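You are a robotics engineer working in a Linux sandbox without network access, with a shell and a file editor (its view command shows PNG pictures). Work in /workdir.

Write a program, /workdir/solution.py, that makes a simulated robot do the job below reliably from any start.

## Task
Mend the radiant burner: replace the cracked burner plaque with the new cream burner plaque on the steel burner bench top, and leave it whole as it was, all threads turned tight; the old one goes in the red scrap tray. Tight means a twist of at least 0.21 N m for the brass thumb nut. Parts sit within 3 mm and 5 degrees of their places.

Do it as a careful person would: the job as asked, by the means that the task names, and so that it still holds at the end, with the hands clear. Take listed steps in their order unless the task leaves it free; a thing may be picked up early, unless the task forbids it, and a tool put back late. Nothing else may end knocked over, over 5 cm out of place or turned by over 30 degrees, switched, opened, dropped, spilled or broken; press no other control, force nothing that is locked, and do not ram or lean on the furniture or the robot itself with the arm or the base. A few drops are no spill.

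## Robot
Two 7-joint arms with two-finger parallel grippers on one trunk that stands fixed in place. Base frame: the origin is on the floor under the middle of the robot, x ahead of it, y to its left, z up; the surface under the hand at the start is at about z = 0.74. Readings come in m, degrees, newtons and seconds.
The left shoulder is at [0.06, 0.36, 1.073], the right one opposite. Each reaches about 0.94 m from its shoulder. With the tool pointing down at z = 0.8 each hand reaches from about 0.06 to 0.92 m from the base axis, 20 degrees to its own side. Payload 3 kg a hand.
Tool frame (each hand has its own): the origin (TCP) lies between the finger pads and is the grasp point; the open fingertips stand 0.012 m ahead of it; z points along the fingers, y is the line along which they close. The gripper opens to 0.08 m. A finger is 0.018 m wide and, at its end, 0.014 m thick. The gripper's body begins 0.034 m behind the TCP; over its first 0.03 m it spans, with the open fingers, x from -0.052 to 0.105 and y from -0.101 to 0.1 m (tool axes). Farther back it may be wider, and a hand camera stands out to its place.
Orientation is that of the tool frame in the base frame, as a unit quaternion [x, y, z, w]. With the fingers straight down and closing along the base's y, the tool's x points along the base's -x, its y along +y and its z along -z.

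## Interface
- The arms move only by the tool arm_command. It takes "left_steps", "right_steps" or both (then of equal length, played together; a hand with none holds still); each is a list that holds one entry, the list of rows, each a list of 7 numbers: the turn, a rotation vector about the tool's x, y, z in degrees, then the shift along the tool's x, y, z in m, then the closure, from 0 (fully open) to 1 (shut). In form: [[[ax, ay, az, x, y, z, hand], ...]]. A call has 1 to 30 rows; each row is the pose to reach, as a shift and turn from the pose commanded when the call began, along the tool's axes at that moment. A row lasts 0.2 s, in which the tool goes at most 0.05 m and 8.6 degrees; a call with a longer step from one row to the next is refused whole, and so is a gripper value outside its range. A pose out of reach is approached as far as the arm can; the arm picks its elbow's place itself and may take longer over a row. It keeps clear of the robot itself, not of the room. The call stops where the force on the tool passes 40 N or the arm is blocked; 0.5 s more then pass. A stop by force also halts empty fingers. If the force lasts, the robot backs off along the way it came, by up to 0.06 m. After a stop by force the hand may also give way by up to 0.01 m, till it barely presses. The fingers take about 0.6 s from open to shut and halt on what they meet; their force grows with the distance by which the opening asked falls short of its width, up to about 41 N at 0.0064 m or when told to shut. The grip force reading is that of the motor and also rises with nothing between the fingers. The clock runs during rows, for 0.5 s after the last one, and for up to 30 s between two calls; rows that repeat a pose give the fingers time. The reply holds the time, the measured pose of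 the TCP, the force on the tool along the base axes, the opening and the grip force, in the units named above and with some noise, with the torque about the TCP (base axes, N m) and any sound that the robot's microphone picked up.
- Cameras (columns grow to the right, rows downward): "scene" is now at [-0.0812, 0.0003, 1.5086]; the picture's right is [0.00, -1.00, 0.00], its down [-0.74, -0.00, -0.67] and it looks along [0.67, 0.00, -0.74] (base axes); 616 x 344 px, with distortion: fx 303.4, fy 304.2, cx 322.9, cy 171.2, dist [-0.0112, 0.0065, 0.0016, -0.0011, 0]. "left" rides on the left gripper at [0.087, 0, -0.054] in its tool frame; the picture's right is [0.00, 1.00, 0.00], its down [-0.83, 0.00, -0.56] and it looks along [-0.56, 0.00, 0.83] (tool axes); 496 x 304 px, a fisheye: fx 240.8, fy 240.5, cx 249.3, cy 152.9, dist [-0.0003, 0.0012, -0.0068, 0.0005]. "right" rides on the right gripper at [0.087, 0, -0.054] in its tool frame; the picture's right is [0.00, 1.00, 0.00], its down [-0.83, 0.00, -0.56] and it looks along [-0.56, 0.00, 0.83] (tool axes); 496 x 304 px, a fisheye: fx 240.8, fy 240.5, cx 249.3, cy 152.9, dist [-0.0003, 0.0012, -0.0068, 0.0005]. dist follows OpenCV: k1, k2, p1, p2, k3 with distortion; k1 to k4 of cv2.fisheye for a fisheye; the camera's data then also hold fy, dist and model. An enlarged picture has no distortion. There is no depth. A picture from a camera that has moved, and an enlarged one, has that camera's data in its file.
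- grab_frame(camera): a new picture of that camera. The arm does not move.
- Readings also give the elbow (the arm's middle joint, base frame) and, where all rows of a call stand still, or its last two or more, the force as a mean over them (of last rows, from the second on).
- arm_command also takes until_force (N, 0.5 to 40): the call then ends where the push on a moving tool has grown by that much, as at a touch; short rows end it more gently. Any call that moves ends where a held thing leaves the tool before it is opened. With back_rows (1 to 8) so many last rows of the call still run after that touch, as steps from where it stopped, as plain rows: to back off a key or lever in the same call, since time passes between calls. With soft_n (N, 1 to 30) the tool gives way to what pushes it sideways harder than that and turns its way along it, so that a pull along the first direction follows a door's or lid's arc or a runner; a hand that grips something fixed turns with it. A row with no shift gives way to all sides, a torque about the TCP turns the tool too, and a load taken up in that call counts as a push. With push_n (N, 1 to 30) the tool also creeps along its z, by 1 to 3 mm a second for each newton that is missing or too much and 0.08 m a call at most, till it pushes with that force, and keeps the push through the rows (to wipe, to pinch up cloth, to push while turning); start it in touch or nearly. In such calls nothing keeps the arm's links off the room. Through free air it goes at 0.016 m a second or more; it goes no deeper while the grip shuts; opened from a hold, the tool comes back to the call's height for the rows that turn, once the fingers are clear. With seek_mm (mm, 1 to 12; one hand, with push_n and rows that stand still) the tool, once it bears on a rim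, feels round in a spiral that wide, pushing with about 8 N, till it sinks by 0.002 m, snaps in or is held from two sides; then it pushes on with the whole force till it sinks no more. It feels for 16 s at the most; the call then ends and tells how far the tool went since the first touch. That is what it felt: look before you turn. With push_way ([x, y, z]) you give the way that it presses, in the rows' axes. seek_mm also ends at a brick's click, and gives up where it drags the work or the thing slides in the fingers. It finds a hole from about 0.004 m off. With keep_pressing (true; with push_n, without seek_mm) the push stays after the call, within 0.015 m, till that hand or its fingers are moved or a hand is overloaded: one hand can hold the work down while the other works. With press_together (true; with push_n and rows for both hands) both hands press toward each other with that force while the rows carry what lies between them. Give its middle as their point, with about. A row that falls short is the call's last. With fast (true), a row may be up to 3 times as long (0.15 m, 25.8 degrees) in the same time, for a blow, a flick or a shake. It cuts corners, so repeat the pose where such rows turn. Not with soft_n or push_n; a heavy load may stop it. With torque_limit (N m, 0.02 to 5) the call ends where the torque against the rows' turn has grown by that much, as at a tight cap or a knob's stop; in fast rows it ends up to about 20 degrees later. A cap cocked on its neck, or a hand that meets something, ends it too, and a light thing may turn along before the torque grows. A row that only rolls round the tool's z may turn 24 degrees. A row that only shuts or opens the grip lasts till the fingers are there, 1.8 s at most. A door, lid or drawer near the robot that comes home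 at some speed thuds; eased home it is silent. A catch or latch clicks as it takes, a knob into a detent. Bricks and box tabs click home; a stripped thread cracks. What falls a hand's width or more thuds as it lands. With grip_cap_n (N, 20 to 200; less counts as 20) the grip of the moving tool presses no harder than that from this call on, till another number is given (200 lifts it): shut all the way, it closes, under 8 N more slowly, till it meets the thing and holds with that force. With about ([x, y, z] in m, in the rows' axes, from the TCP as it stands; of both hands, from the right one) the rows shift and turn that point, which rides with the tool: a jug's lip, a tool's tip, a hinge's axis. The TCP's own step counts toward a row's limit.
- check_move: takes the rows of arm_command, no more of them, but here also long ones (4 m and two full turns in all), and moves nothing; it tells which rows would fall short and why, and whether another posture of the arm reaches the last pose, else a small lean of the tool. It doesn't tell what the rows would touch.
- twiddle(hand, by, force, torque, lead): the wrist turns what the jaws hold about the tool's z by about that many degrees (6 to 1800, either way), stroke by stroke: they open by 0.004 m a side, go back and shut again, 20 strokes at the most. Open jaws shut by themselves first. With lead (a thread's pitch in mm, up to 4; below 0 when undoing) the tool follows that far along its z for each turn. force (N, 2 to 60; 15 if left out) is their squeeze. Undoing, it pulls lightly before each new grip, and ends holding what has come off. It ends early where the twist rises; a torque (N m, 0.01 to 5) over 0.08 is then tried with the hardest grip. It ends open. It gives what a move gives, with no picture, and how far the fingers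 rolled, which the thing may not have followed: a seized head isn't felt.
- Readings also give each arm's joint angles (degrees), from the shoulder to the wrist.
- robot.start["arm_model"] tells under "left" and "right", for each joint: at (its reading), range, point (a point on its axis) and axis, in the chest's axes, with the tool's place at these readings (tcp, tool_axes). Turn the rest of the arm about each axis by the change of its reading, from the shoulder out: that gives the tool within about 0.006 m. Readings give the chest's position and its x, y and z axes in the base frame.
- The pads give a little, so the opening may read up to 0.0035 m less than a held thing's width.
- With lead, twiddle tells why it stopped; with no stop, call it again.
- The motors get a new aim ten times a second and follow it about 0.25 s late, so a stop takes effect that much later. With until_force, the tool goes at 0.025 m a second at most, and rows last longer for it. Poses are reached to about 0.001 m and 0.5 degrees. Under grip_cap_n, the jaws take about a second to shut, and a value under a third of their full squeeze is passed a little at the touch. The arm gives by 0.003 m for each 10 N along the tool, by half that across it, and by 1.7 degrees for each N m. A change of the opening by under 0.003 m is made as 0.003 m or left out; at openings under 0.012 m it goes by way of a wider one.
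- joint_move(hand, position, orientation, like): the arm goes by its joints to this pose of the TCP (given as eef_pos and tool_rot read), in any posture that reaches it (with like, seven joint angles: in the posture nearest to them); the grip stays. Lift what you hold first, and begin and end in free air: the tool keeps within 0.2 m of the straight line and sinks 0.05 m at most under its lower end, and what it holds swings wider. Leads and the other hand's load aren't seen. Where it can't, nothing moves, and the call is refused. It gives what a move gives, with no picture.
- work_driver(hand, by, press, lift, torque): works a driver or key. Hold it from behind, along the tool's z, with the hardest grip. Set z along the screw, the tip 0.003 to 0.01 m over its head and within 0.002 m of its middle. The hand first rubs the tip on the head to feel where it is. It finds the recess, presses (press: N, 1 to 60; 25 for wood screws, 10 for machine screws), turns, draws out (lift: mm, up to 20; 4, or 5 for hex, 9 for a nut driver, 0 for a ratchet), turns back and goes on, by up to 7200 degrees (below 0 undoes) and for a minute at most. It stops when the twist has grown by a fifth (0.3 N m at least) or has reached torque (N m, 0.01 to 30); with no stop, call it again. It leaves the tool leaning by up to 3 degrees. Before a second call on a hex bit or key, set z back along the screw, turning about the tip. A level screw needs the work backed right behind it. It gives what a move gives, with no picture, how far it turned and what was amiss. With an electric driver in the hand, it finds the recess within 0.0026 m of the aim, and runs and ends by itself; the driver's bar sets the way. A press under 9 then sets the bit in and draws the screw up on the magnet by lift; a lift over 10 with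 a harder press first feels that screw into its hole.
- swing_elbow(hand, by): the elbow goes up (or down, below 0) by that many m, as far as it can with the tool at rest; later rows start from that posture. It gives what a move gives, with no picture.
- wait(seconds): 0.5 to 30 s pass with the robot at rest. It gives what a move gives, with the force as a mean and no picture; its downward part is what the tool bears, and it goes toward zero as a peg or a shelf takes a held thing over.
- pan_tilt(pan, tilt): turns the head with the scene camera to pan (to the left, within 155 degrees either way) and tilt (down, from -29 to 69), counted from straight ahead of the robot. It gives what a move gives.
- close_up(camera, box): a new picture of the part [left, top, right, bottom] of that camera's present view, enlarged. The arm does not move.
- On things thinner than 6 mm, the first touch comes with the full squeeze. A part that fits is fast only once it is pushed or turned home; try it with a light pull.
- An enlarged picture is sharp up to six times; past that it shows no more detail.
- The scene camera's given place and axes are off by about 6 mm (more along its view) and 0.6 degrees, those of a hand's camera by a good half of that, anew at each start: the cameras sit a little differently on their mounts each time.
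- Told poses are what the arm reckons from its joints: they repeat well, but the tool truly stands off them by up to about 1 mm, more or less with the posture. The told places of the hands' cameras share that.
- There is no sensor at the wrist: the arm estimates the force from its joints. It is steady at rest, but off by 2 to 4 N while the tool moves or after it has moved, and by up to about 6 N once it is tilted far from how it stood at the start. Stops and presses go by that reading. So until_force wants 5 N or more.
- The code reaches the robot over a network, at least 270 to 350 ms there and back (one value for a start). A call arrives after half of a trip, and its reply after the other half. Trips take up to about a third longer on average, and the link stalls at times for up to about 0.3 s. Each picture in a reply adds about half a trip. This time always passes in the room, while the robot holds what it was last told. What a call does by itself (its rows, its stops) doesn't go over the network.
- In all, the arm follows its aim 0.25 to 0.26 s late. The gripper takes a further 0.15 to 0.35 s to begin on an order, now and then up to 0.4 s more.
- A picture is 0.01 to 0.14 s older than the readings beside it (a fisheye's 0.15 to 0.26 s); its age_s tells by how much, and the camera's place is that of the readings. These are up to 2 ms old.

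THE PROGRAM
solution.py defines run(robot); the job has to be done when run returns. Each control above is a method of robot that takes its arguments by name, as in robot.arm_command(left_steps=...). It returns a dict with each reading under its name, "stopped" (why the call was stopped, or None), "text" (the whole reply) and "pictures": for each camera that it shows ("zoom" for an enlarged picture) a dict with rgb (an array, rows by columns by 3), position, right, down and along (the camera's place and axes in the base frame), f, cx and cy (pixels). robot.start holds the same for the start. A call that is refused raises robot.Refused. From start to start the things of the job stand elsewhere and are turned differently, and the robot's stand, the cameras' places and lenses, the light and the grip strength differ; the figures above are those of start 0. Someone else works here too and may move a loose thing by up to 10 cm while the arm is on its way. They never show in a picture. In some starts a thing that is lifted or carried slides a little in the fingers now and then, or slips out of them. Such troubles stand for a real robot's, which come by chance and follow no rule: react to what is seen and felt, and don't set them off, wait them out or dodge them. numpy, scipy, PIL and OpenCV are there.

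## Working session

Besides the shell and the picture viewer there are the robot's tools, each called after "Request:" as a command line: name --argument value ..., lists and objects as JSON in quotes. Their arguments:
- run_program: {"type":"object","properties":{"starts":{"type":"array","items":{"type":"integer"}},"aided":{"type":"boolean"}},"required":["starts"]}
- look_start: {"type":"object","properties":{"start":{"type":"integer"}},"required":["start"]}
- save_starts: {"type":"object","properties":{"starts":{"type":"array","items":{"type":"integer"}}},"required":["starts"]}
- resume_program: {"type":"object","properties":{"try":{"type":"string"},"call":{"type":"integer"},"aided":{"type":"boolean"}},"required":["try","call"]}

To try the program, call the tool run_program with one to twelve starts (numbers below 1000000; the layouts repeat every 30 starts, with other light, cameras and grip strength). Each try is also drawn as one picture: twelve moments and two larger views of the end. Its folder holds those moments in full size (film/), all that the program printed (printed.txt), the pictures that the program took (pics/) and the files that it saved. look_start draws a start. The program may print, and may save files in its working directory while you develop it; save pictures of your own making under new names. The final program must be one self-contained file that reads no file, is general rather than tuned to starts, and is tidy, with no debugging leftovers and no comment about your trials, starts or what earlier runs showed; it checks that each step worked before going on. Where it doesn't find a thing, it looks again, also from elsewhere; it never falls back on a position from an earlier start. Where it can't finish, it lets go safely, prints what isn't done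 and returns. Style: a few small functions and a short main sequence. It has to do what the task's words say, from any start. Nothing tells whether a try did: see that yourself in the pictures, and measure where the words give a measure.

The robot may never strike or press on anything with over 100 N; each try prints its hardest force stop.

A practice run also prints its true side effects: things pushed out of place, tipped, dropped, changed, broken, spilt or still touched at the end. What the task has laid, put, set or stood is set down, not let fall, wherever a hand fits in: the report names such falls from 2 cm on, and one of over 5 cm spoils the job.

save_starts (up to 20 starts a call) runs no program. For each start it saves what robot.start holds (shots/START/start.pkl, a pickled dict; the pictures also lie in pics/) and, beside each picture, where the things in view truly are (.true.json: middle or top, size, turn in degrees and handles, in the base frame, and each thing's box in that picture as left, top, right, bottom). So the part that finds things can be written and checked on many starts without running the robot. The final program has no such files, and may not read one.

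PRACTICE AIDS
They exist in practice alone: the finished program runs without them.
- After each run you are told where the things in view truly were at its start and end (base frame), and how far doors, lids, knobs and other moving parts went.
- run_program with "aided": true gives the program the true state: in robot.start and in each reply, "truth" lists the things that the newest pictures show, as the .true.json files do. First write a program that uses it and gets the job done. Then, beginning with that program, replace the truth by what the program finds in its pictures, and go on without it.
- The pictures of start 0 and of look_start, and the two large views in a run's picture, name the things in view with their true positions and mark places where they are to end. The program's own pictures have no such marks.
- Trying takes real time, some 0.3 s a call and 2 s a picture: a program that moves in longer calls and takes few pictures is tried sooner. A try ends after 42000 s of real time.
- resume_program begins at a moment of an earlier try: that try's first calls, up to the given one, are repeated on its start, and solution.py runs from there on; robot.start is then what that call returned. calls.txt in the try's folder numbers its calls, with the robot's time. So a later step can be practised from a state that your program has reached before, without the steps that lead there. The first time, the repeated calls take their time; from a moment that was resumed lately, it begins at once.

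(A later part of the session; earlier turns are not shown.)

```bash
cd /workdir; ls runs | tail -3; cut -c1-190 runs/018_start35/log.txt | head -150
```

```text
017_start10
017_start15
018_start35
  12.2   S001 spot burner 0.38 [635.6,196.7,740.0] yaw -89.6 tilt 0.0 | err [10.6,6.7,0.5] yaw -90.0 tilt 0 0s
  12.2   S002 spot leaflet 0.60 [786.4,304.8,740.0] yaw -83.4 tilt 0.0 1s
  12.2   S003 spot scrap tray 0.63 [788.2,-11.3,740.0] yaw -99.6 tilt 0.0 | err [10.2,6.7,0.0] yaw -100.0 tilt None 0s
  12.2   S004 spot new plaque 0.43 [503.6,9.1,749.0] yaw -48.7 tilt 0.0 | err [11.6,5.1,0.0] yaw -48.0 tilt 0 1s
  25.8   S005 calibrate thumb nut 0.57 [624.9,28.3,812.2] yaw -146.2 tilt 0.0 | err [-0.1,0.3,-1.8] yaw -90.0 tilt 0 0s
  29.9   S006 calibrate thumb nut 0.59 [624.2,27.0,810.8] yaw -16.9 tilt 0.0 | err [-0.8,-1.0,-3.2] yaw -90.0 tilt 0 0s
  34.1   S007 calibrate thumb nut 0.68 [625.6,24.8,814.0] yaw -134.5 tilt 0.0 | err [0.6,-3.2,-0.0] yaw -90.0 tilt 0 0s
  38.3   S008 calibrate thumb nut 0.73 [624.9,27.7,815.7] yaw 81.2 tilt 0.0 | err [-0.1,-0.3,1.7] yaw -90.0 tilt 0 0s
  42.5   S009 calibrate thumb nut 0.69 [624.7,27.4,814.3] yaw 37.2 tilt 0.0 | err [-0.3,-0.6,0.3] yaw -90.0 tilt 0 0s
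  46.8   S010 calibrate thumb nut 0.65 [624.5,27.1,814.8] yaw 113.4 tilt 0.0 | err [-0.5,-0.9,0.8] yaw -90.0 tilt 0 0s
  50.9   S011 calibrate thumb nut 0.65 [624.4,27.2,815.2] yaw -99.3 tilt 0.0 | err [-0.6,-0.8,1.2] yaw -90.0 tilt 0 0s
  55.1   S012 calibrate thumb nut 0.73 [624.5,27.3,814.0] yaw -146.2 tilt 0.0 | err [-0.5,-0.7,0.0] yaw -90.0 tilt 0 0s
  59.4   S013 calibrate thumb nut 0.65 [624.6,26.9,814.3] yaw -68.4 tilt 0.0 | err [-0.4,-1.1,0.3] yaw -90.0 tilt 0 0s
  59.4 CAL right True [0.32,1.02,-3.52] [-0.47,0.03,0.04]
  75.6   S014 calibrate thumb nut 0.56 [622.8,351.0,812.2] yaw 180.0 tilt 0.0 | err [-2.2,-1.0,-1.8] yaw -90.0 tilt 0 0s
  79.8   S015 calibrate thumb nut 0.55 [622.6,351.2,815.0] yaw -109.1 tilt 0.0 | err [-2.4,-0.8,1.0] yaw -90.0 tilt 0 0s
  84.0   S016 calibrate thumb nut 0.66 [623.6,350.1,815.5] yaw -2.5 tilt 0.0 | err [-1.4,-1.9,1.5] yaw -90.0 tilt 0 0s
  88.3   S017 calibrate thumb nut 0.70 [624.4,350.5,814.8] yaw 80.4 tilt 0.0 | err [-0.6,-1.5,0.8] yaw -90.0 tilt 0 0s
  92.6   S018 calibrate thumb nut 0.71 [624.9,350.4,813.8] yaw 74.4 tilt 0.0 | err [-0.1,-1.6,-0.2] yaw -90.0 tilt 0 0s
  96.8   S019 calibrate thumb nut 0.69 [624.4,349.8,814.9] yaw 117.8 tilt 0.0 | err [-0.6,-2.2,0.9] yaw -90.0 tilt 0 0s
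 100.9   S020 calibrate thumb nut 0.76 [625.0,350.1,813.9] yaw -52.7 tilt 0.0 | err [0.0,-1.9,-0.1] yaw -90.0 tilt 0 0s
 105.1   S021 calibrate thumb nut 0.74 [625.1,350.7,813.3] yaw 21.8 tilt 0.0 | err [0.1,-1.3,-0.7] yaw -90.0 tilt 0 0s
 109.3   S022 calibrate thumb nut 0.70 [625.4,350.1,814.2] yaw -56.9 tilt 0.0 | err [0.4,-1.9,0.2] yaw -90.0 tilt 0 0s
 109.3 CAL left True [1.92,1.04,-0.05] [-0.13,-0.0,0.18]
 121.1   S023 inspect thumb nut 0.55 [624.2,26.3,813.8] yaw 72.1 tilt 0.7 | err [-0.8,-1.7,-0.2] yaw -90.0 tilt 0 0s
 129.8   S024 inspect thumb nut 0.57 [625.0,350.2,814.0] yaw -82.6 tilt 0.7 | err [0.0,-1.8,0.0] yaw -90.0 tilt 0 0s
 139.5   S025 inspect thumb nut 0.60 [624.2,26.5,813.8] yaw 91.0 tilt 0.0 | err [-0.8,-1.5,-0.2] yaw -90.0 tilt 0 0s
 299.1    | l {'until_force': 7} [624.6,26.6,824.5] stopped in row 3 (left hand): the force on the tool changed by as much as was asked; the commanded pose now lies on the row's line, as far
 302.2 STEP unscrew thumb nut True real 282
 311.0   S026 inspect thumb nut 0.63 [624.2,26.3,820.1] yaw -1.7 tilt 0.2 | err [-0.8,-1.7,0.1] yaw -88.0 tilt 0 0s
 321.8 PLAN thumb nut 3.9 right take [624.0,26.0,823.0] yaw 28 lean 0 put [504.0,-91.0,755.0] yaw 30 lean 0
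 331.8   S027 pick_up thumb nut 0.60 [624.7,26.8,820.1] yaw 43.1 tilt 0.4 | err [-0.3,-1.2,0.1] yaw -88.0 tilt 0 0s
 347.3 PICKED thumb nut w 26.5
 353.0   S028 put_down thumb nut 0.61 [504.9,-92.5,790.1] yaw 29.5 tilt 0.2 | err [-0.1,-1.5,0.1] yaw -102.0 tilt 0 0s
 363.6    | r {'until_force': 7} [502.7,-91.1,755.0] stopped in row 6 (right hand): the force on the tool changed by as much as was asked; the commanded pose now lies on the row's line, as f
 363.6 PUT True [0.2,0.2,0.2]
 366.8 STEP park thumb nut False real 336
 374.9   S029 inspect thumb nut 0.65 [503.9,-91.1,752.3] yaw 86.9 tilt 0.5 | err [-0.1,-1.1,0.3] yaw -102.0 tilt 0 0s
 374.9 STEP park thumb nut True real 344
 394.4   S030 inspect thumb nut 0.61 [625.0,349.8,814.0] yaw -53.3 tilt 0.1 | err [-0.0,-2.2,0.0] yaw -90.0 tilt 0 1s
 553.8    | l {'until_force': 7} [624.7,349.7,824.1] stopped in row 3 (left hand): the force on the tool changed by as much as was asked; the commanded pose now lies on the row's line, as fa
 557.1 STEP unscrew thumb nut True real 531
 565.2   S031 inspect thumb nut 0.62 [624.6,350.2,819.7] yaw -55.0 tilt 0.3 | err [-0.4,-1.8,-0.3] yaw -84.0 tilt 0 0s
 565.2 PLAN thumb nut 2.1 left take [625.0,350.0,823.0] yaw -10 lean 0 put [525.0,448.0,755.0] yaw -0 lean 0
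 571.5   S032 pick_up thumb nut 0.69 [624.9,350.0,819.5] yaw -5.5 tilt 0.3 | err [-0.1,-2.0,-0.5] yaw -84.0 tilt 0 0s
 586.3 PICKED thumb nut w 26.5
 591.5   S033 put_down thumb nut 0.63 [525.6,447.7,789.0] yaw -1.0 tilt 1.0 | err [1.7,-1.3,-1.0] yaw -78.0 tilt 0 0s
 602.5    | l {'until_force': 7} [524.8,449.8,755.4] stopped in row 6 (left hand): the force on the tool changed by as much as was asked; the commanded pose now lies on the row's line, as fa
 602.5 PUT True [-0.1,0.7,-0.8]
 605.9 STEP park thumb nut False real 580
 613.1   S034 inspect thumb nut 0.69 [524.1,449.4,751.8] yaw -49.7 tilt 0.4 | err [0.1,-1.6,-0.2] yaw -77.0 tilt 0 0s
 613.1 STEP park thumb nut True real 586
 626.1   S035 inspect frame 0.58 [624.2,188.6,798.5] yaw -89.8 tilt 0.9 | err [-0.0,-1.5,1.0] yaw -90.0 tilt 0 0s
 626.1 PLAN frame 4.2 left take [624.0,188.0,824.0] yaw -90 lean 1 put [485.0,269.0,766.0] yaw -75 lean 0
 635.1   S036 pick_up frame 0.44 [624.8,188.6,798.6] yaw -89.9 tilt 0.8 | err [0.6,-1.4,1.1] yaw -90.0 tilt 0 0s
 650.3 PICKED frame w 11.7
 655.8   S037 put_down frame 0.48 [484.8,267.8,777.7] yaw -75.1 tilt 0.4 | err [0.8,-1.1,0.2] yaw -75.0 tilt 1 0s
 660.6    | l {} [487.1,268.4,776.3] stopped in row 2 (left hand): the force on the tool passed its limit at 42 N (the readings are from after the stop); the commanded pose is now the measur
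 665.8    | l {'until_force': 7} [487.4,268.0,776.1] stopped in row 3 (left hand): the force on the tool passed its limit at 46 N (the readings are from after the stop); the commanded pose i
 683.0    | l {'push_n': 6, 'seek_mm': 3, 'push_way': [0.005609469681056606, 0.0007361928825350946, 0.9999839958069013]} [484.6,267.7,776.8] the left tool went since the first touch: [-0.002
 684.5    | l {'until_force': 7} [484.8,268.1,776.7] stopped in row 3 (left hand): the force on the tool changed by as much as was asked; the commanded pose now lies on the row's line, as fa
 686.1    | l {'until_force': 15} [485.1,268.1,776.7] stopped in row 4 (left hand): the force on the tool changed by as much as was asked; the commanded pose now lies on the row's line, as f
 690.0    | l {} [487.5,267.5,776.7] stopped in row 2 (left hand): the force on the tool passed its limit at 48 N (the readings are from after the stop); the commanded pose is now the measur
 695.2    | l {'until_force': 7} [488.2,268.0,776.7] stopped in row 3 (left hand): the force on the tool passed its limit at 47 N (the readings are from after the stop); the commanded pose i
 712.4    | l {'push_n': 6, 'seek_mm': 3, 'push_way': [0.008052960623744252, 0.003898401415271789, 0.9999599753448126]} [488.0,271.0,776.6] the left tool went since the first touch: [0.0, 0.
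 713.8    | l {'until_force': 7} [487.9,271.1,776.6] stopped in row 2 (left hand): the force on the tool changed by as much as was asked; the commanded pose now lies on the row's line, as fa
 715.4    | l {'until_force': 15} [487.2,270.9,777.4] stopped in row 4 (left hand): the force on the tool changed by as much as was asked; the commanded pose now lies on the row's line, as f
 719.6    | l {} [488.0,270.1,776.6] stopped in row 2 (left hand): the force on the tool passed its limit at 47 N (the readings are from after the stop); the commanded pose is now the measur
 724.5    | l {'until_force': 7} [487.7,270.1,776.5] stopped in row 2 (left hand): the force on the tool passed its limit at 42 N (the readings are from after the stop); the commanded pose i
 742.0    | l {'push_n': 6, 'seek_mm': 3, 'push_way': [0.01122277855824933, 0.0014568799554930028, 0.9999359613206376]} [486.6,271.3,776.7] the left tool went since the first touch: [-0.0012
 743.4    | l {'until_force': 7} [486.3,271.3,776.7] stopped in row 3 (left hand): the force on the tool changed by as much as was asked; the commanded pose now lies on the row's line, as fa
 745.0    | l {'until_force': 15} [486.4,272.1,776.6] stopped in row 4 (left hand): the force on the tool changed by as much as was asked; the commanded pose now lies on the row's line, as f
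 748.8    | l {} [488.6,269.8,776.6] stopped in row 2 (left hand): the force on the tool passed its limit at 43 N (the readings are from after the stop); the commanded pose is now the measur
 754.1    | l {'until_force': 7} [487.5,269.0,776.6] stopped in row 3 (left hand): the force on the tool passed its limit at 47 N (the readings are from after the stop); the commanded pose i
 771.5    | l {'push_n': 6, 'seek_mm': 3, 'push_way': [0.011217079062218499, 0.0014471071348978546, 0.9999360394636512]} [485.1,270.4,776.5] the left tool went since the first touch: [-0.002
 772.8    | l {'until_force': 7} [485.0,270.2,776.5] stopped in row 2 (left hand): the force on the tool changed by as much as was asked; the commanded pose now lies on the row's line, as fa
 774.4    | l {'until_force': 15} [485.7,270.6,776.6] stopped in row 4 (left hand): the force on the tool changed by as much as was asked; the commanded pose now lies on the row's line, as f
 774.4 PUT False [0.2,1.6,10.7]
 779.0   S038 put_down frame 0.39 [624.7,187.5,835.9] yaw -90.1 tilt 1.3 | err [0.7,-0.2,0.4] yaw -90.0 tilt 2 0s
 790.8    | l {'until_force': 7} [624.3,188.1,825.5] stopped in row 13 (left hand): the force on the tool changed by as much as was asked; the commanded pose now lies on the row's line, as f
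 790.8 PUT True [0.2,0.0,0.7]
 794.0 STEP park frame False real 801
 803.9   S039 inspect frame 0.57 [624.0,188.4,798.1] yaw -89.7 tilt 1.5 | err [-0.4,-0.7,0.6] yaw -90.0 tilt 0 0s
 803.9 PLAN frame 4.2 left take [623.0,188.0,824.0] yaw -90 lean 1 put [465.0,269.0,766.0] yaw -75 lean 0
 812.8   S040 pick_up frame 0.43 [624.2,188.2,798.3] yaw -89.9 tilt 0.7 | err [0.1,-0.8,0.8] yaw -90.0 tilt 0 0s
 827.9 PICKED frame w 12.1
 833.5   S041 put_down frame 0.41 [463.4,268.3,778.4] yaw -75.5 tilt 1.2 | err [0.4,-0.3,0.9] yaw -75.0 tilt 1 0s
 839.7    | l {} [466.4,268.5,773.3] stopped in row 2 (left hand): the force on the tool passed its limit at 42 N (the readings are from after the stop); the commanded pose is now the measur
 843.8    | l {'until_force': 7} [466.3,268.6,773.2] stopped in row 3 (left hand): the force on the tool changed by as much as was asked; the commanded pose now lies on the row's line, as fa
 861.0    | l {'push_n': 6, 'seek_mm': 3, 'push_way': [-0.01008271665647138, -0.009910806737270147, 0.9999000523725567]} [466.8,271.6,772.9] the left tool went since the first touch: [0.0004
 862.5    | l {'until_force': 7} [466.1,271.9,772.8] stopped in row 3 (left hand): the force on the tool changed by as much as was asked; the commanded pose now lies on the row's line, as fa
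 864.2    | l {'until_force': 15} [466.3,271.5,772.8] stopped in row 3 (left hand): the force on the tool changed by as much as was asked; the commanded pose now lies on the row's line, as f
 870.5    | l {} [466.9,268.7,771.3] stopped in row 2 (left hand): the force on the tool passed its limit at 44 N (the readings are from after the stop); the commanded pose is now the measur
 873.5    | l {'until_force': 7} [466.9,269.0,770.0] stopped in row 3 (left hand): the force on the tool changed by as much as was asked; the commanded pose now lies on the row's line, as fa
 890.7    | l {'push_n': 6, 'seek_mm': 3, 'push_way': [-0.01962859367052274, -0.0025322704592765366, 0.9998041337766301]} [464.2,268.8,770.0] the left tool went since the first touch: [-0.00
 892.0    | l {'until_force': 7} [463.9,269.0,769.9] stopped in row 2 (left hand): the force on the tool changed by as much as was asked; the commanded pose now lies on the row's line, as fa
 902.4    | l {'until_force': 7} [466.2,269.1,769.6] stopped in row 2 (left hand): the force on the tool changed by as much as was asked; the commanded pose now lies on the row's line, as fa
 919.6    | l {'push_n': 6, 'seek_mm': 3, 'push_way': [-0.013668213904748322, -0.004594727260548882, 0.9998960288000227]} [463.8,268.8,769.3] the left tool went since the first touch: [-0.00
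 921.0    | l {'until_force': 7} [464.0,269.4,769.3] stopped in row 2 (left hand): the force on the tool changed by as much as was asked; the commanded pose now lies on the row's line, as fa
 931.2    | l {'until_force': 7} [465.0,268.7,769.3] stopped in row 3 (left hand): the force on the tool changed by as much as was asked; the commanded pose now lies on the row's line, as fa
 948.7    | l {'push_n': 6, 'seek_mm': 3, 'push_way': [-0.011207361180412254, -0.00154391199701652, 0.999936003647792]} [462.4,269.7,769.0] the left tool went since the first touch: [-0.0025
 949.9    | l {'until_force': 7} [462.2,269.9,769.0] stopped in row 2 (left hand): the force on the tool changed by as much as was asked; the commanded pose now lies on the row's line, as fa
 951.2 PUT False [-3.0,0.8,4.3]
 956.0   S042 put_down frame 0.34 [624.3,187.1,840.8] yaw -89.5 tilt 1.5 | err [1.0,-0.6,0.3] yaw -89.0 tilt 3 0s
 967.8    | l {'until_force': 7} [623.6,188.1,818.7] stopped in row 12 (left hand): the force on the tool changed by as much as was asked; the commanded pose now lies on the row's line, as f
 967.8 PUT True [0.1,0.2,1.2]
 971.1 STEP park frame False real 1005
 981.1   S043 inspect frame 0.64 [623.2,188.2,798.7] yaw -89.8 tilt 0.3 | err [0.1,-0.9,1.2] yaw -90.0 tilt 0 0s
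 981.1 PLAN frame 4.1 left take [623.0,188.0,825.0] yaw -90 lean 0 put [465.0,269.0,766.0] yaw -75 lean 0
 988.8   S044 pick_up frame 0.47 [623.7,187.8,798.7] yaw -89.9 tilt 1.0 | err [0.4,-1.3,1.2] yaw -90.0 tilt 0 0s
1003.9 PICKED frame w 12.1
1009.6   S045 put_down frame 0.43 [464.7,268.7,778.4] yaw -75.3 tilt 0.4 | err [0.6,-0.3,-0.1] yaw -75.0 tilt 0 0s
1015.8    | l {} [466.8,268.5,774.8] stopped in row 2 (left hand): the force on the tool passed its limit at 42 N (the readings are from after the stop); the commanded pose is now the measur
1019.6    | l {'until_force': 7} [465.9,268.6,772.6] stopped in row 3 (left hand): the force on the tool changed by as much as was asked; the commanded pose now lies on the row's line, as fa
1036.8    | l {'push_n': 6, 'seek_mm': 3, 'push_way': [-0.0023225969074054265, 0.006827754732966545, 0.9999739933162826]} [465.1,271.3,772.1] the left tool went since the first touch: [-0.00
1038.2    | l {'until_force': 7} [464.9,271.7,772.1] stopped in row 3 (left hand): the force on the tool changed by as much as was asked; the commanded pose now lies on the row's line, as fa
1047.0    | l {} [466.9,268.0,771.0] stopped in row 2 (left hand): the force on the tool passed its limit at 44 N (the readings are from after the stop); the commanded pose is now the measur
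1048.5    | l {'until_force': 7} [466.8,268.2,770.5] stopped in row 3 (left hand): the force on the tool changed by as much as was asked; the commanded pose now lies on the row's line, as fa
1065.7    | l {'push_n': 6, 'seek_mm': 3, 'push_way': [0.0020807619466423483, 0.005970447583687241, 0.9999800118929235]} [464.6,267.1,770.2] the left tool went since the first touch: [-0.002
1067.2    | l {'until_force': 7} [464.1,267.7,770.3] stopped in row 3 (left hand): the force on the tool changed by as much as was asked; the commanded pose now lies on the row's line, as fa
1077.7    | l {'until_force': 7} [466.5,268.7,770.2] stopped in row 2 (left hand): the force on the tool changed by as much as was asked; the commanded pose now lies on the row's line, as fa
1095.0    | l {'push_n': 6, 'seek_mm': 3, 'push_way': [-0.0003680986504381574, 0.0028047516734483616, 0.9999959989277131]} [467.3,272.3,769.9] the left tool went since the first touch: [0.00
1096.4    | l {'until_force': 7} [467.1,272.2,769.9] stopped in row 2 (left hand): the force on the tool changed by as much as was asked; the commanded pose now lies on the row's line, as fa
1106.9    | l {'until_force': 7} [465.5,268.8,769.8] stopped in row 2 (left hand): the force on the tool changed by as much as was asked; the commanded pose now lies on the row's line, as fa
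1124.5    | l {'push_n': 6, 'seek_mm': 3, 'push_way': [-0.0038984014152713925, 0.008052960623743909, 0.9999599753448122]} [465.8,272.1,769.5] the left tool went since the first touch: [0.000
1125.8    | l {'until_force': 7} [465.5,272.1,769.5] stopped in row 2 (left hand): the force on the tool changed by as much as was asked; the commanded pose now lies on the row's line, as fa
1127.0 PUT False [0.3,3.6,4.3]
1131.8   S046 put_down frame 0.39 [623.0,188.0,841.3] yaw -89.9 tilt 1.4 | err [0.2,-0.6,-0.2] yaw -90.0 tilt 3 0s
1143.4    | l {'until_force': 7} [623.9,187.2,819.0] stopped in row 12 (left hand): the force on the tool changed by as much as was asked; the commanded pose now lies on the row's line, as f
1143.4 PUT True [-0.0,-0.1,-0.2]
1146.8 STEP park frame False real 1197
1156.7   S047 inspect frame 0.56 [623.7,187.8,797.6] yaw -89.8 tilt 1.3 | err [0.4,-0.2,0.1] yaw -90.0 tilt 0 0s
1156.7 PLAN frame 4.2 left take [623.0,188.0,824.0] yaw -90 lean 1 put [485.0,269.0,766.0] yaw -75 lean 0
1165.4   S048 pick_up frame 0.40 [624.0,187.9,797.6] yaw -89.8 tilt 1.0 | err [0.7,-0.1,0.1] yaw -90.0 tilt 0 0s
1180.3 PICKED frame w 12.1
1185.8   S049 put_down frame 0.45 [484.3,269.9,779.6] yaw -75.3 tilt 0.2 | err [0.3,0.9,0.1] yaw -75.0 tilt 0 0s
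1191.7    | l {} [487.1,267.1,773.5] stopped in row 2 (left hand): the force on the tool passed its limit at 44 N (the readings are from after the stop); the commanded pose is now the measur
1195.6    | l {'until_force': 7} [486.3,267.7,773.5] stopped in row 2 (left hand): the force on the tool changed by as much as was asked; the commanded pose now lies on the row's line, as fa
1212.8    | l {'push_n': 6, 'seek_mm': 3, 'push_way': [0.0019545179472562546, -0.004023066112519996, 0.9999899973492979]} [486.1,270.1,773.2] the left tool went since the first touch: [-0.00
1214.3    | l {'until_force': 7} [485.9,270.4,773.2] stopped in row 3 (left hand): the force on the tool changed by as much as was asked; the commanded pose now lies on the row's line, as fa
1216.1    | l {'until_force': 15} [486.5,269.6,773.5] stopped in row 3 (left hand): the force on the tool changed by as much as was asked; the commanded pose now lies on the row's line, as f
1221.1    | l {} [486.7,268.2,773.0] stopped in row 2 (left hand): the force on the tool passed its limit at 44 N (the readings are from after the stop); the commanded pose is now the measur
1225.1    | l {'until_force': 7} [486.4,268.7,772.9] stopped in row 3 (left hand): the force on the tool changed by as much as was asked; the commanded pose now lies on the row's line, as fa
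1242.5    | l {'push_n': 6, 'seek_mm': 3, 'push_way': [0.0031784806862322217, -0.0024268399704942874, 0.9999920038221731]} [486.6,271.3,772.9] the left tool went since the first touch: [0.00
1243.9    | l {'until_force': 7} [486.5,271.5,772.8] stopped in row 3 (left hand): the force on the tool changed by as much as was asked; the commanded pose now lies on the row's line, as fa
1249.2    | l {} [487.4,266.5,769.3] stopped in row 2 (left hand): the force on the tool passed its limit at 43 N (the readings are from after the stop); the commanded pose is now the measur
1254.4    | l {'until_force': 7} [485.7,267.4,769.4] stopped in row 3 (left hand): the force on the tool changed by as much as was asked; the commanded pose now lies on the row's line, as fa
1271.8    | l {'push_n': 6, 'seek_mm': 3, 'push_way': [0.0043911636583697, -0.0008502253097072492, 0.9999899973492979]} [486.1,268.5,769.2] the left tool went since the first touch: [0.0, 0.
1273.3    | l {'until_force': 7} [486.0,268.7,769.2] stopped in row 3 (left hand): the force on the tool changed by as much as was asked; the commanded pose now lies on the row's line, as fa
1283.7    | l {'until_force': 7} [484.9,267.1,769.0] stopped in row 3 (left hand): the force on the tool changed by as much as was asked; the commanded pose now lies on the row's line, as fa
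```

View /workdir/runs/018_start35/film.png

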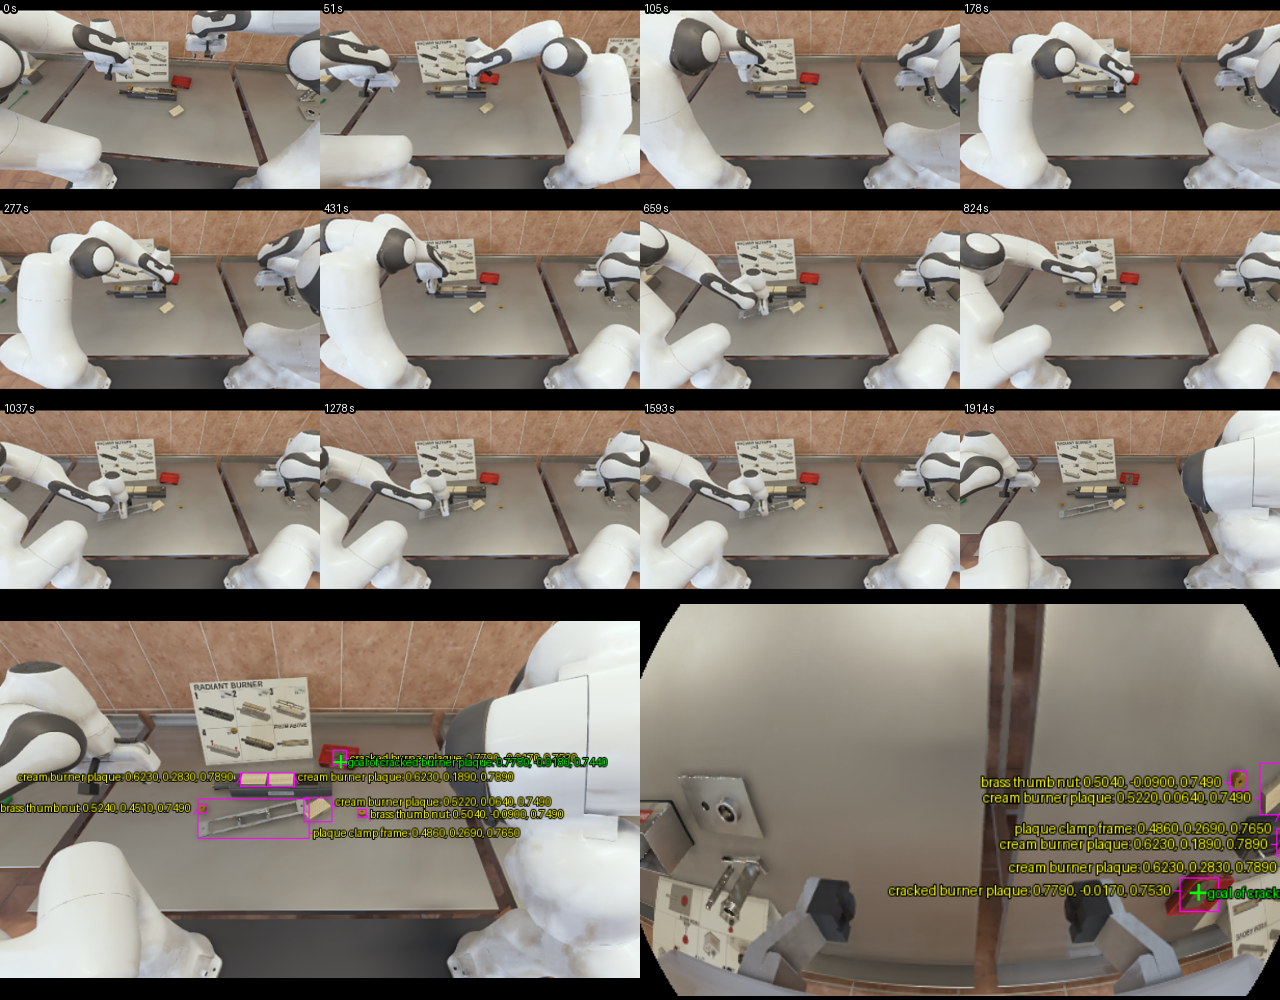

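```bash
cd /workdir && wc -l src/* && cat src/a_geo.py src/b_parts.py
```

```text
   70 src/a_geo.py
  108 src/b_parts.py
  147 src/c_see.py
  120 src/d_hand.py
  227 src/e_bench.py
  170 src/f_job.py
  842 total
"""Mends the radiant burner: nuts off, frame off, plaques exchanged, frame on, nuts tight.

Things are found by fitting edge models of them to the pictures. Lengths are in millimetres,
angles in degrees, and a pose is a 4x4 transform in the base frame.
"""
from collections import namedtuple

import cv2
import numpy as np
from numpy.linalg import inv
from scipy.optimize import least_squares
from scipy.spatial.transform import Rotation

X, Y, Z = np.eye(3)
RANDOM = np.random.default_rng(0)


class Mishap(Exception):
    """A step went wrong and may be tried again."""


class Unfinished(Exception):
    """The job cannot be carried on."""


# ---------------------------------------------------------------- poses

def pose(at=(0, 0, 0), turn=(0, 0, 0)):
    """Poses from positions and rotation vectors; either may be an array of them."""
    at, turn = np.broadcast_arrays(np.array(at, float), np.array(turn, float))
    poses = np.zeros(at.shape[:-1] + (4, 4))
    poses[..., :3, :3] = Rotation.from_rotvec(np.radians(turn).reshape(-1, 3)).as_matrix().reshape(at.shape + (3,))
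    poses[..., :3, 3] = at
    poses[..., 3, 3] = 1
    return poses


def spun(axis, *angles):
    return pose(turn=np.outer(angles, axis))


def where(poses):
    return poses[..., :3, 3]


def turn_of(poses):
    return Rotation.from_matrix(poses[..., :3, :3]).as_rotvec(degrees=True)


def place(poses, points):
    return points @ np.swapaxes(poses[..., :3, :3], -1, -2) + where(poses)[..., None, :]


def length(vectors):
    return np.linalg.norm(vectors, axis=-1)


def raised(poses, by):
    return pose(np.multiply.outer(by, Z)) @ poses


def nudged(poses, steps):
    """Poses shifted along the base axes and turned about their own, by steps of six numbers."""
    return pose(steps[..., :3]) @ poses @ pose(turn=steps[..., 3:])


def scatter(at, spread, count):
    return nudged(at, RANDOM.uniform(-1, 1, (count, 6)) * spread)


# ---------------------------------------------------------------- what the things look like
# An edge sample is a row of: point, tangent, the normals of the two faces that meet there,
# and 1 if it shows only as a silhouette.

def line(a, b, face, other=None):
    a, b = np.array(a, float), np.array(b, float)
    count = max(2, round(length(b - a) / 4))
    return [[*(a + (b - a) * (k + 0.5) / count), *(b - a) / length(b - a), *face, *(face if other is None else other), 0]
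            for k in range(count)]


def block(half, at=(0, 0, 0)):
    return [row for u, v, w in ((X, Y, Z), (Y, Z, X), (Z, X, Y)) for f in (v, -v) for g in (w, -w)
            for row in line((f + g - u) * half + at, (f + g + u) * half + at, f, g)]


def outline(corners, face):
    return [row for a, b in zip(corners, corners[1:] + corners[:1]) for row in line(a, b, face)]


def circle(at, radius, count, up=1, side=1):
    outs = spun(Z, *np.arange(count) * 360 / count)[:, :3, 0]
    return [[*(at + radius * out), *np.cross(Z, out), *up * Z, *(side * out + (1 - side) * up * Z), 0] for out in outs]


def flanks(radius, heights):
    outs = spun(Z, *np.arange(0, 360, 7.5))[:, :3, 0]
    return [[*(radius * outs[k] + z * Z), *Z, *outs[k - 1], *outs[k + 1], 1] for k in range(0, 48, 2) for z in heights]


def solid(boxes, step):
    """Points that fill boxes given as (x0, x1, y0, y1, z0, z1)."""
    grids = (np.meshgrid(*(np.linspace(a, b, int(abs(b - a) / step) + 2) for a, b in np.reshape(box, (3, 2)))) for box in boxes)
    return np.vstack([np.reshape(grid, (3, -1)).T for grid in grids])


Grip = namedtuple('Grip', 'tool width cost')
DOWN = pose(turn=180 * Y)


def grips_round(half_x, half_z, width, offsets, axes=np.eye(4)):
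    """Grips that close along y on a box, from all round it, with the TCP at (x, z) offsets from its surface."""
    grips = []
    for tool in spun(Y, *range(0, 360, 10)) @ DOWN:
        surface = 1 / max(abs(tool[0, 2]) / half_x, abs(tool[2, 2]) / half_z)
        grips += [Grip(axes @ tool @ pose([x, 0, z - surface]), width, 3 * rank) for rank, (x, z) in enumerate(offsets)]
    return grips


# A shape has: edge samples; points that fill it; a tint (weights on the log colour, least value) and the
# points that show it; the least support of a true fit; the turns that leave it alike; its grips; and
# the attitudes to set it down in, best first, each a step towards upright.
Shape = namedtuple('Shape', 'edges body tint marks sure twins grips rests', defaults=(None, [[0, 0, 0]], 0.45, None, (), ()))
BRASS, RED, CREAM, DARK = ((0, 1, -1), 0.3), ((1, -1, 0), 0.4), ((-2, 5, -2), -0.1), ((2, -5, 2), -0.05)

NUT = Shape(
    circle(6 * Z, 13.4, 40) + circle(6 * Z, 3.9, 12, side=0) + circle(-6 * Z, 13.6, 32, -1) + flanks(13.7, (-4, 0, 4))
    + circle(-12 * Z, 6.5, 20, -1, 0.4) + circle(-12 * Z, 3.9, 12, -1, 0),
    solid([(-13, 13, -8, 8, -6, 6), (-8, 8, -13, 13, -6, 6), (-6, 6, -6, 6, -12, -6)], 3), BRASS,
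    twins=spun(Z, *range(0, 360, 15)), grips=grips_round(14, 6, 27, [(0, 3), (0, -1), (5, 1), (-5, 1)]),
    rests=[spun(Y, 0), spun(Y, 10, -10), spun(Y, 100, -100)])
PLAQUE = Shape(
    block([43.5, 26.6, 8.7]), solid([(-44, 44, -27, 27, -9, 9)], 3), CREAM, [[-20, 0, 0], [20, 0, 0]],
    twins=pose(turn=[0 * Z, 180 * Z, 180 * X, 180 * Y]),
    grips=grips_round(44, 9, 53.5, [(0, -3)]) + grips_round(44, 27, 18, [(0, 6)], pose(turn=90 * X)),
    rests=[spun(Y, 0), spun(Y, 15, -15), spun(Y, 90, -90)])
FRAME = Shape(
    block([177.7, 29.7, 1.8], 2 * Z) + block([49.7, 5.7, 4.7], 26 * Z) + circle([162, 0, 4], 4.1, 12) + circle([-162, 0, 4], 4.1, 12)
    + [row for a, b in ((-146, -52), (-42, 42), (52, 146)) for row in outline([(a, -21, 4), (b, -21, 4), (b, 21, 4), (a, 21, 4)], Z)],
    solid([(-178, 178, -30, 30, 0, 4), (-50, 50, -6, 6, 4, 31)], 3), twins=spun(Z, 0, 180),
    grips=[Grip(pose(26 * Z) @ DOWN, 12, 0)] + [Grip(pose([0, -27, 2], -90 * X) @ roll, 4, 9) for roll in spun(Z, 0, 180)],
    rests=[spun(X, 0), spun(X, -50), spun(X, -60)])
STUD = Shape(circle(0 * Z, 2.4, 16, side=0) + flanks(2.95, range(-12, -1)), solid([(-3, 3, -3, 3, -30, 0)], 3))
BURNER = Shape(
    outline([(-180, -38, 0), (180, -38, 0), (180, -38, 36), (-180, -38, 36)], -Y) + circle([162, 0, 80], 14, 20) + circle([-162, 0, 80], 14, 20)
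    + outline([(-46, -38, 6), (46, -38, 6), (46, -38, 26), (-46, -38, 26)], -Y),
    solid([(-180, 180, -38, 38, 0, 36), (-180, -140, -35, 35, 36, 47), (140, 180, -35, 35, 36, 47), (-140, 140, -35, -29, 36, 47),
           (-140, 140, 29, 35, 36, 47), (-252, -180, -18, 18, 0, 38)], 3), BRASS, [[-162, 0, 74], [162, 0, 74]], 0.3)
TRAY = Shape(
    outline([(x, y, 32) for x, y in ((74.5, 47), (65, 57), (-65, 57), (-74.5, 47), (-74.5, -47), (-65, -57), (65, -57), (74.5, -47))], Z),
    solid([(-74, 74, -57, 57, 0, 4), (-74, 74, 54, 57, 0, 32), (-74, 74, -57, -54, 0, 32), (71, 74, -57, 57, 0, 32),
           (-74, -71, -57, 57, 0, 32)], 3), RED, [[-62, 0, 20], [62, 0, 20]])
LEAFLET = Shape(
    outline([(-210, 0, 0), (210, 0, 0), (210, 135, 265), (-210, 135, 265)], Z),
    np.vstack(place(pose([0, 135, 265], [27 * X, -27 * X]), solid([(-210, 210, -1, 1, -297, 0)], 3))), sure=0.3)

BENCH = 740
STUDS, POCKETS = (162, -162), (94, 0, -94)  # along the burner, from its middle
PLAQUE_SEAT, FRAME_SEAT, STUD_TIP, NUT_TIGHT, NUT_LOOSE = 49, 58, 77, 74, 80  # over the bench
PITCH = 1


class Thing:
    def __init__(self, name, shape, at=None):
        self.name, self.shape, self.at = name, shape, at
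        self.edges = np.array(shape.edges)
        self.radius = length(self.edges[:, :3]).max()
        # The turn about each of its axes that moves its edges by about a millimetre.
        self.degrees = np.array([57 / length(np.cross(self.edges[:, :3], axis)).mean() for axis in (X, Y, Z)])

    def play(self, across, up, tilt):
        """Six limits of movement, from how far its edges may move in each way."""
        return np.r_[across, across, up, self.degrees * [tilt, tilt, across]]

    def tilt(self):
        return np.degrees(np.arccos(min(1, (self.at @ self.shape.twins)[:, 2, 2].max())))
```

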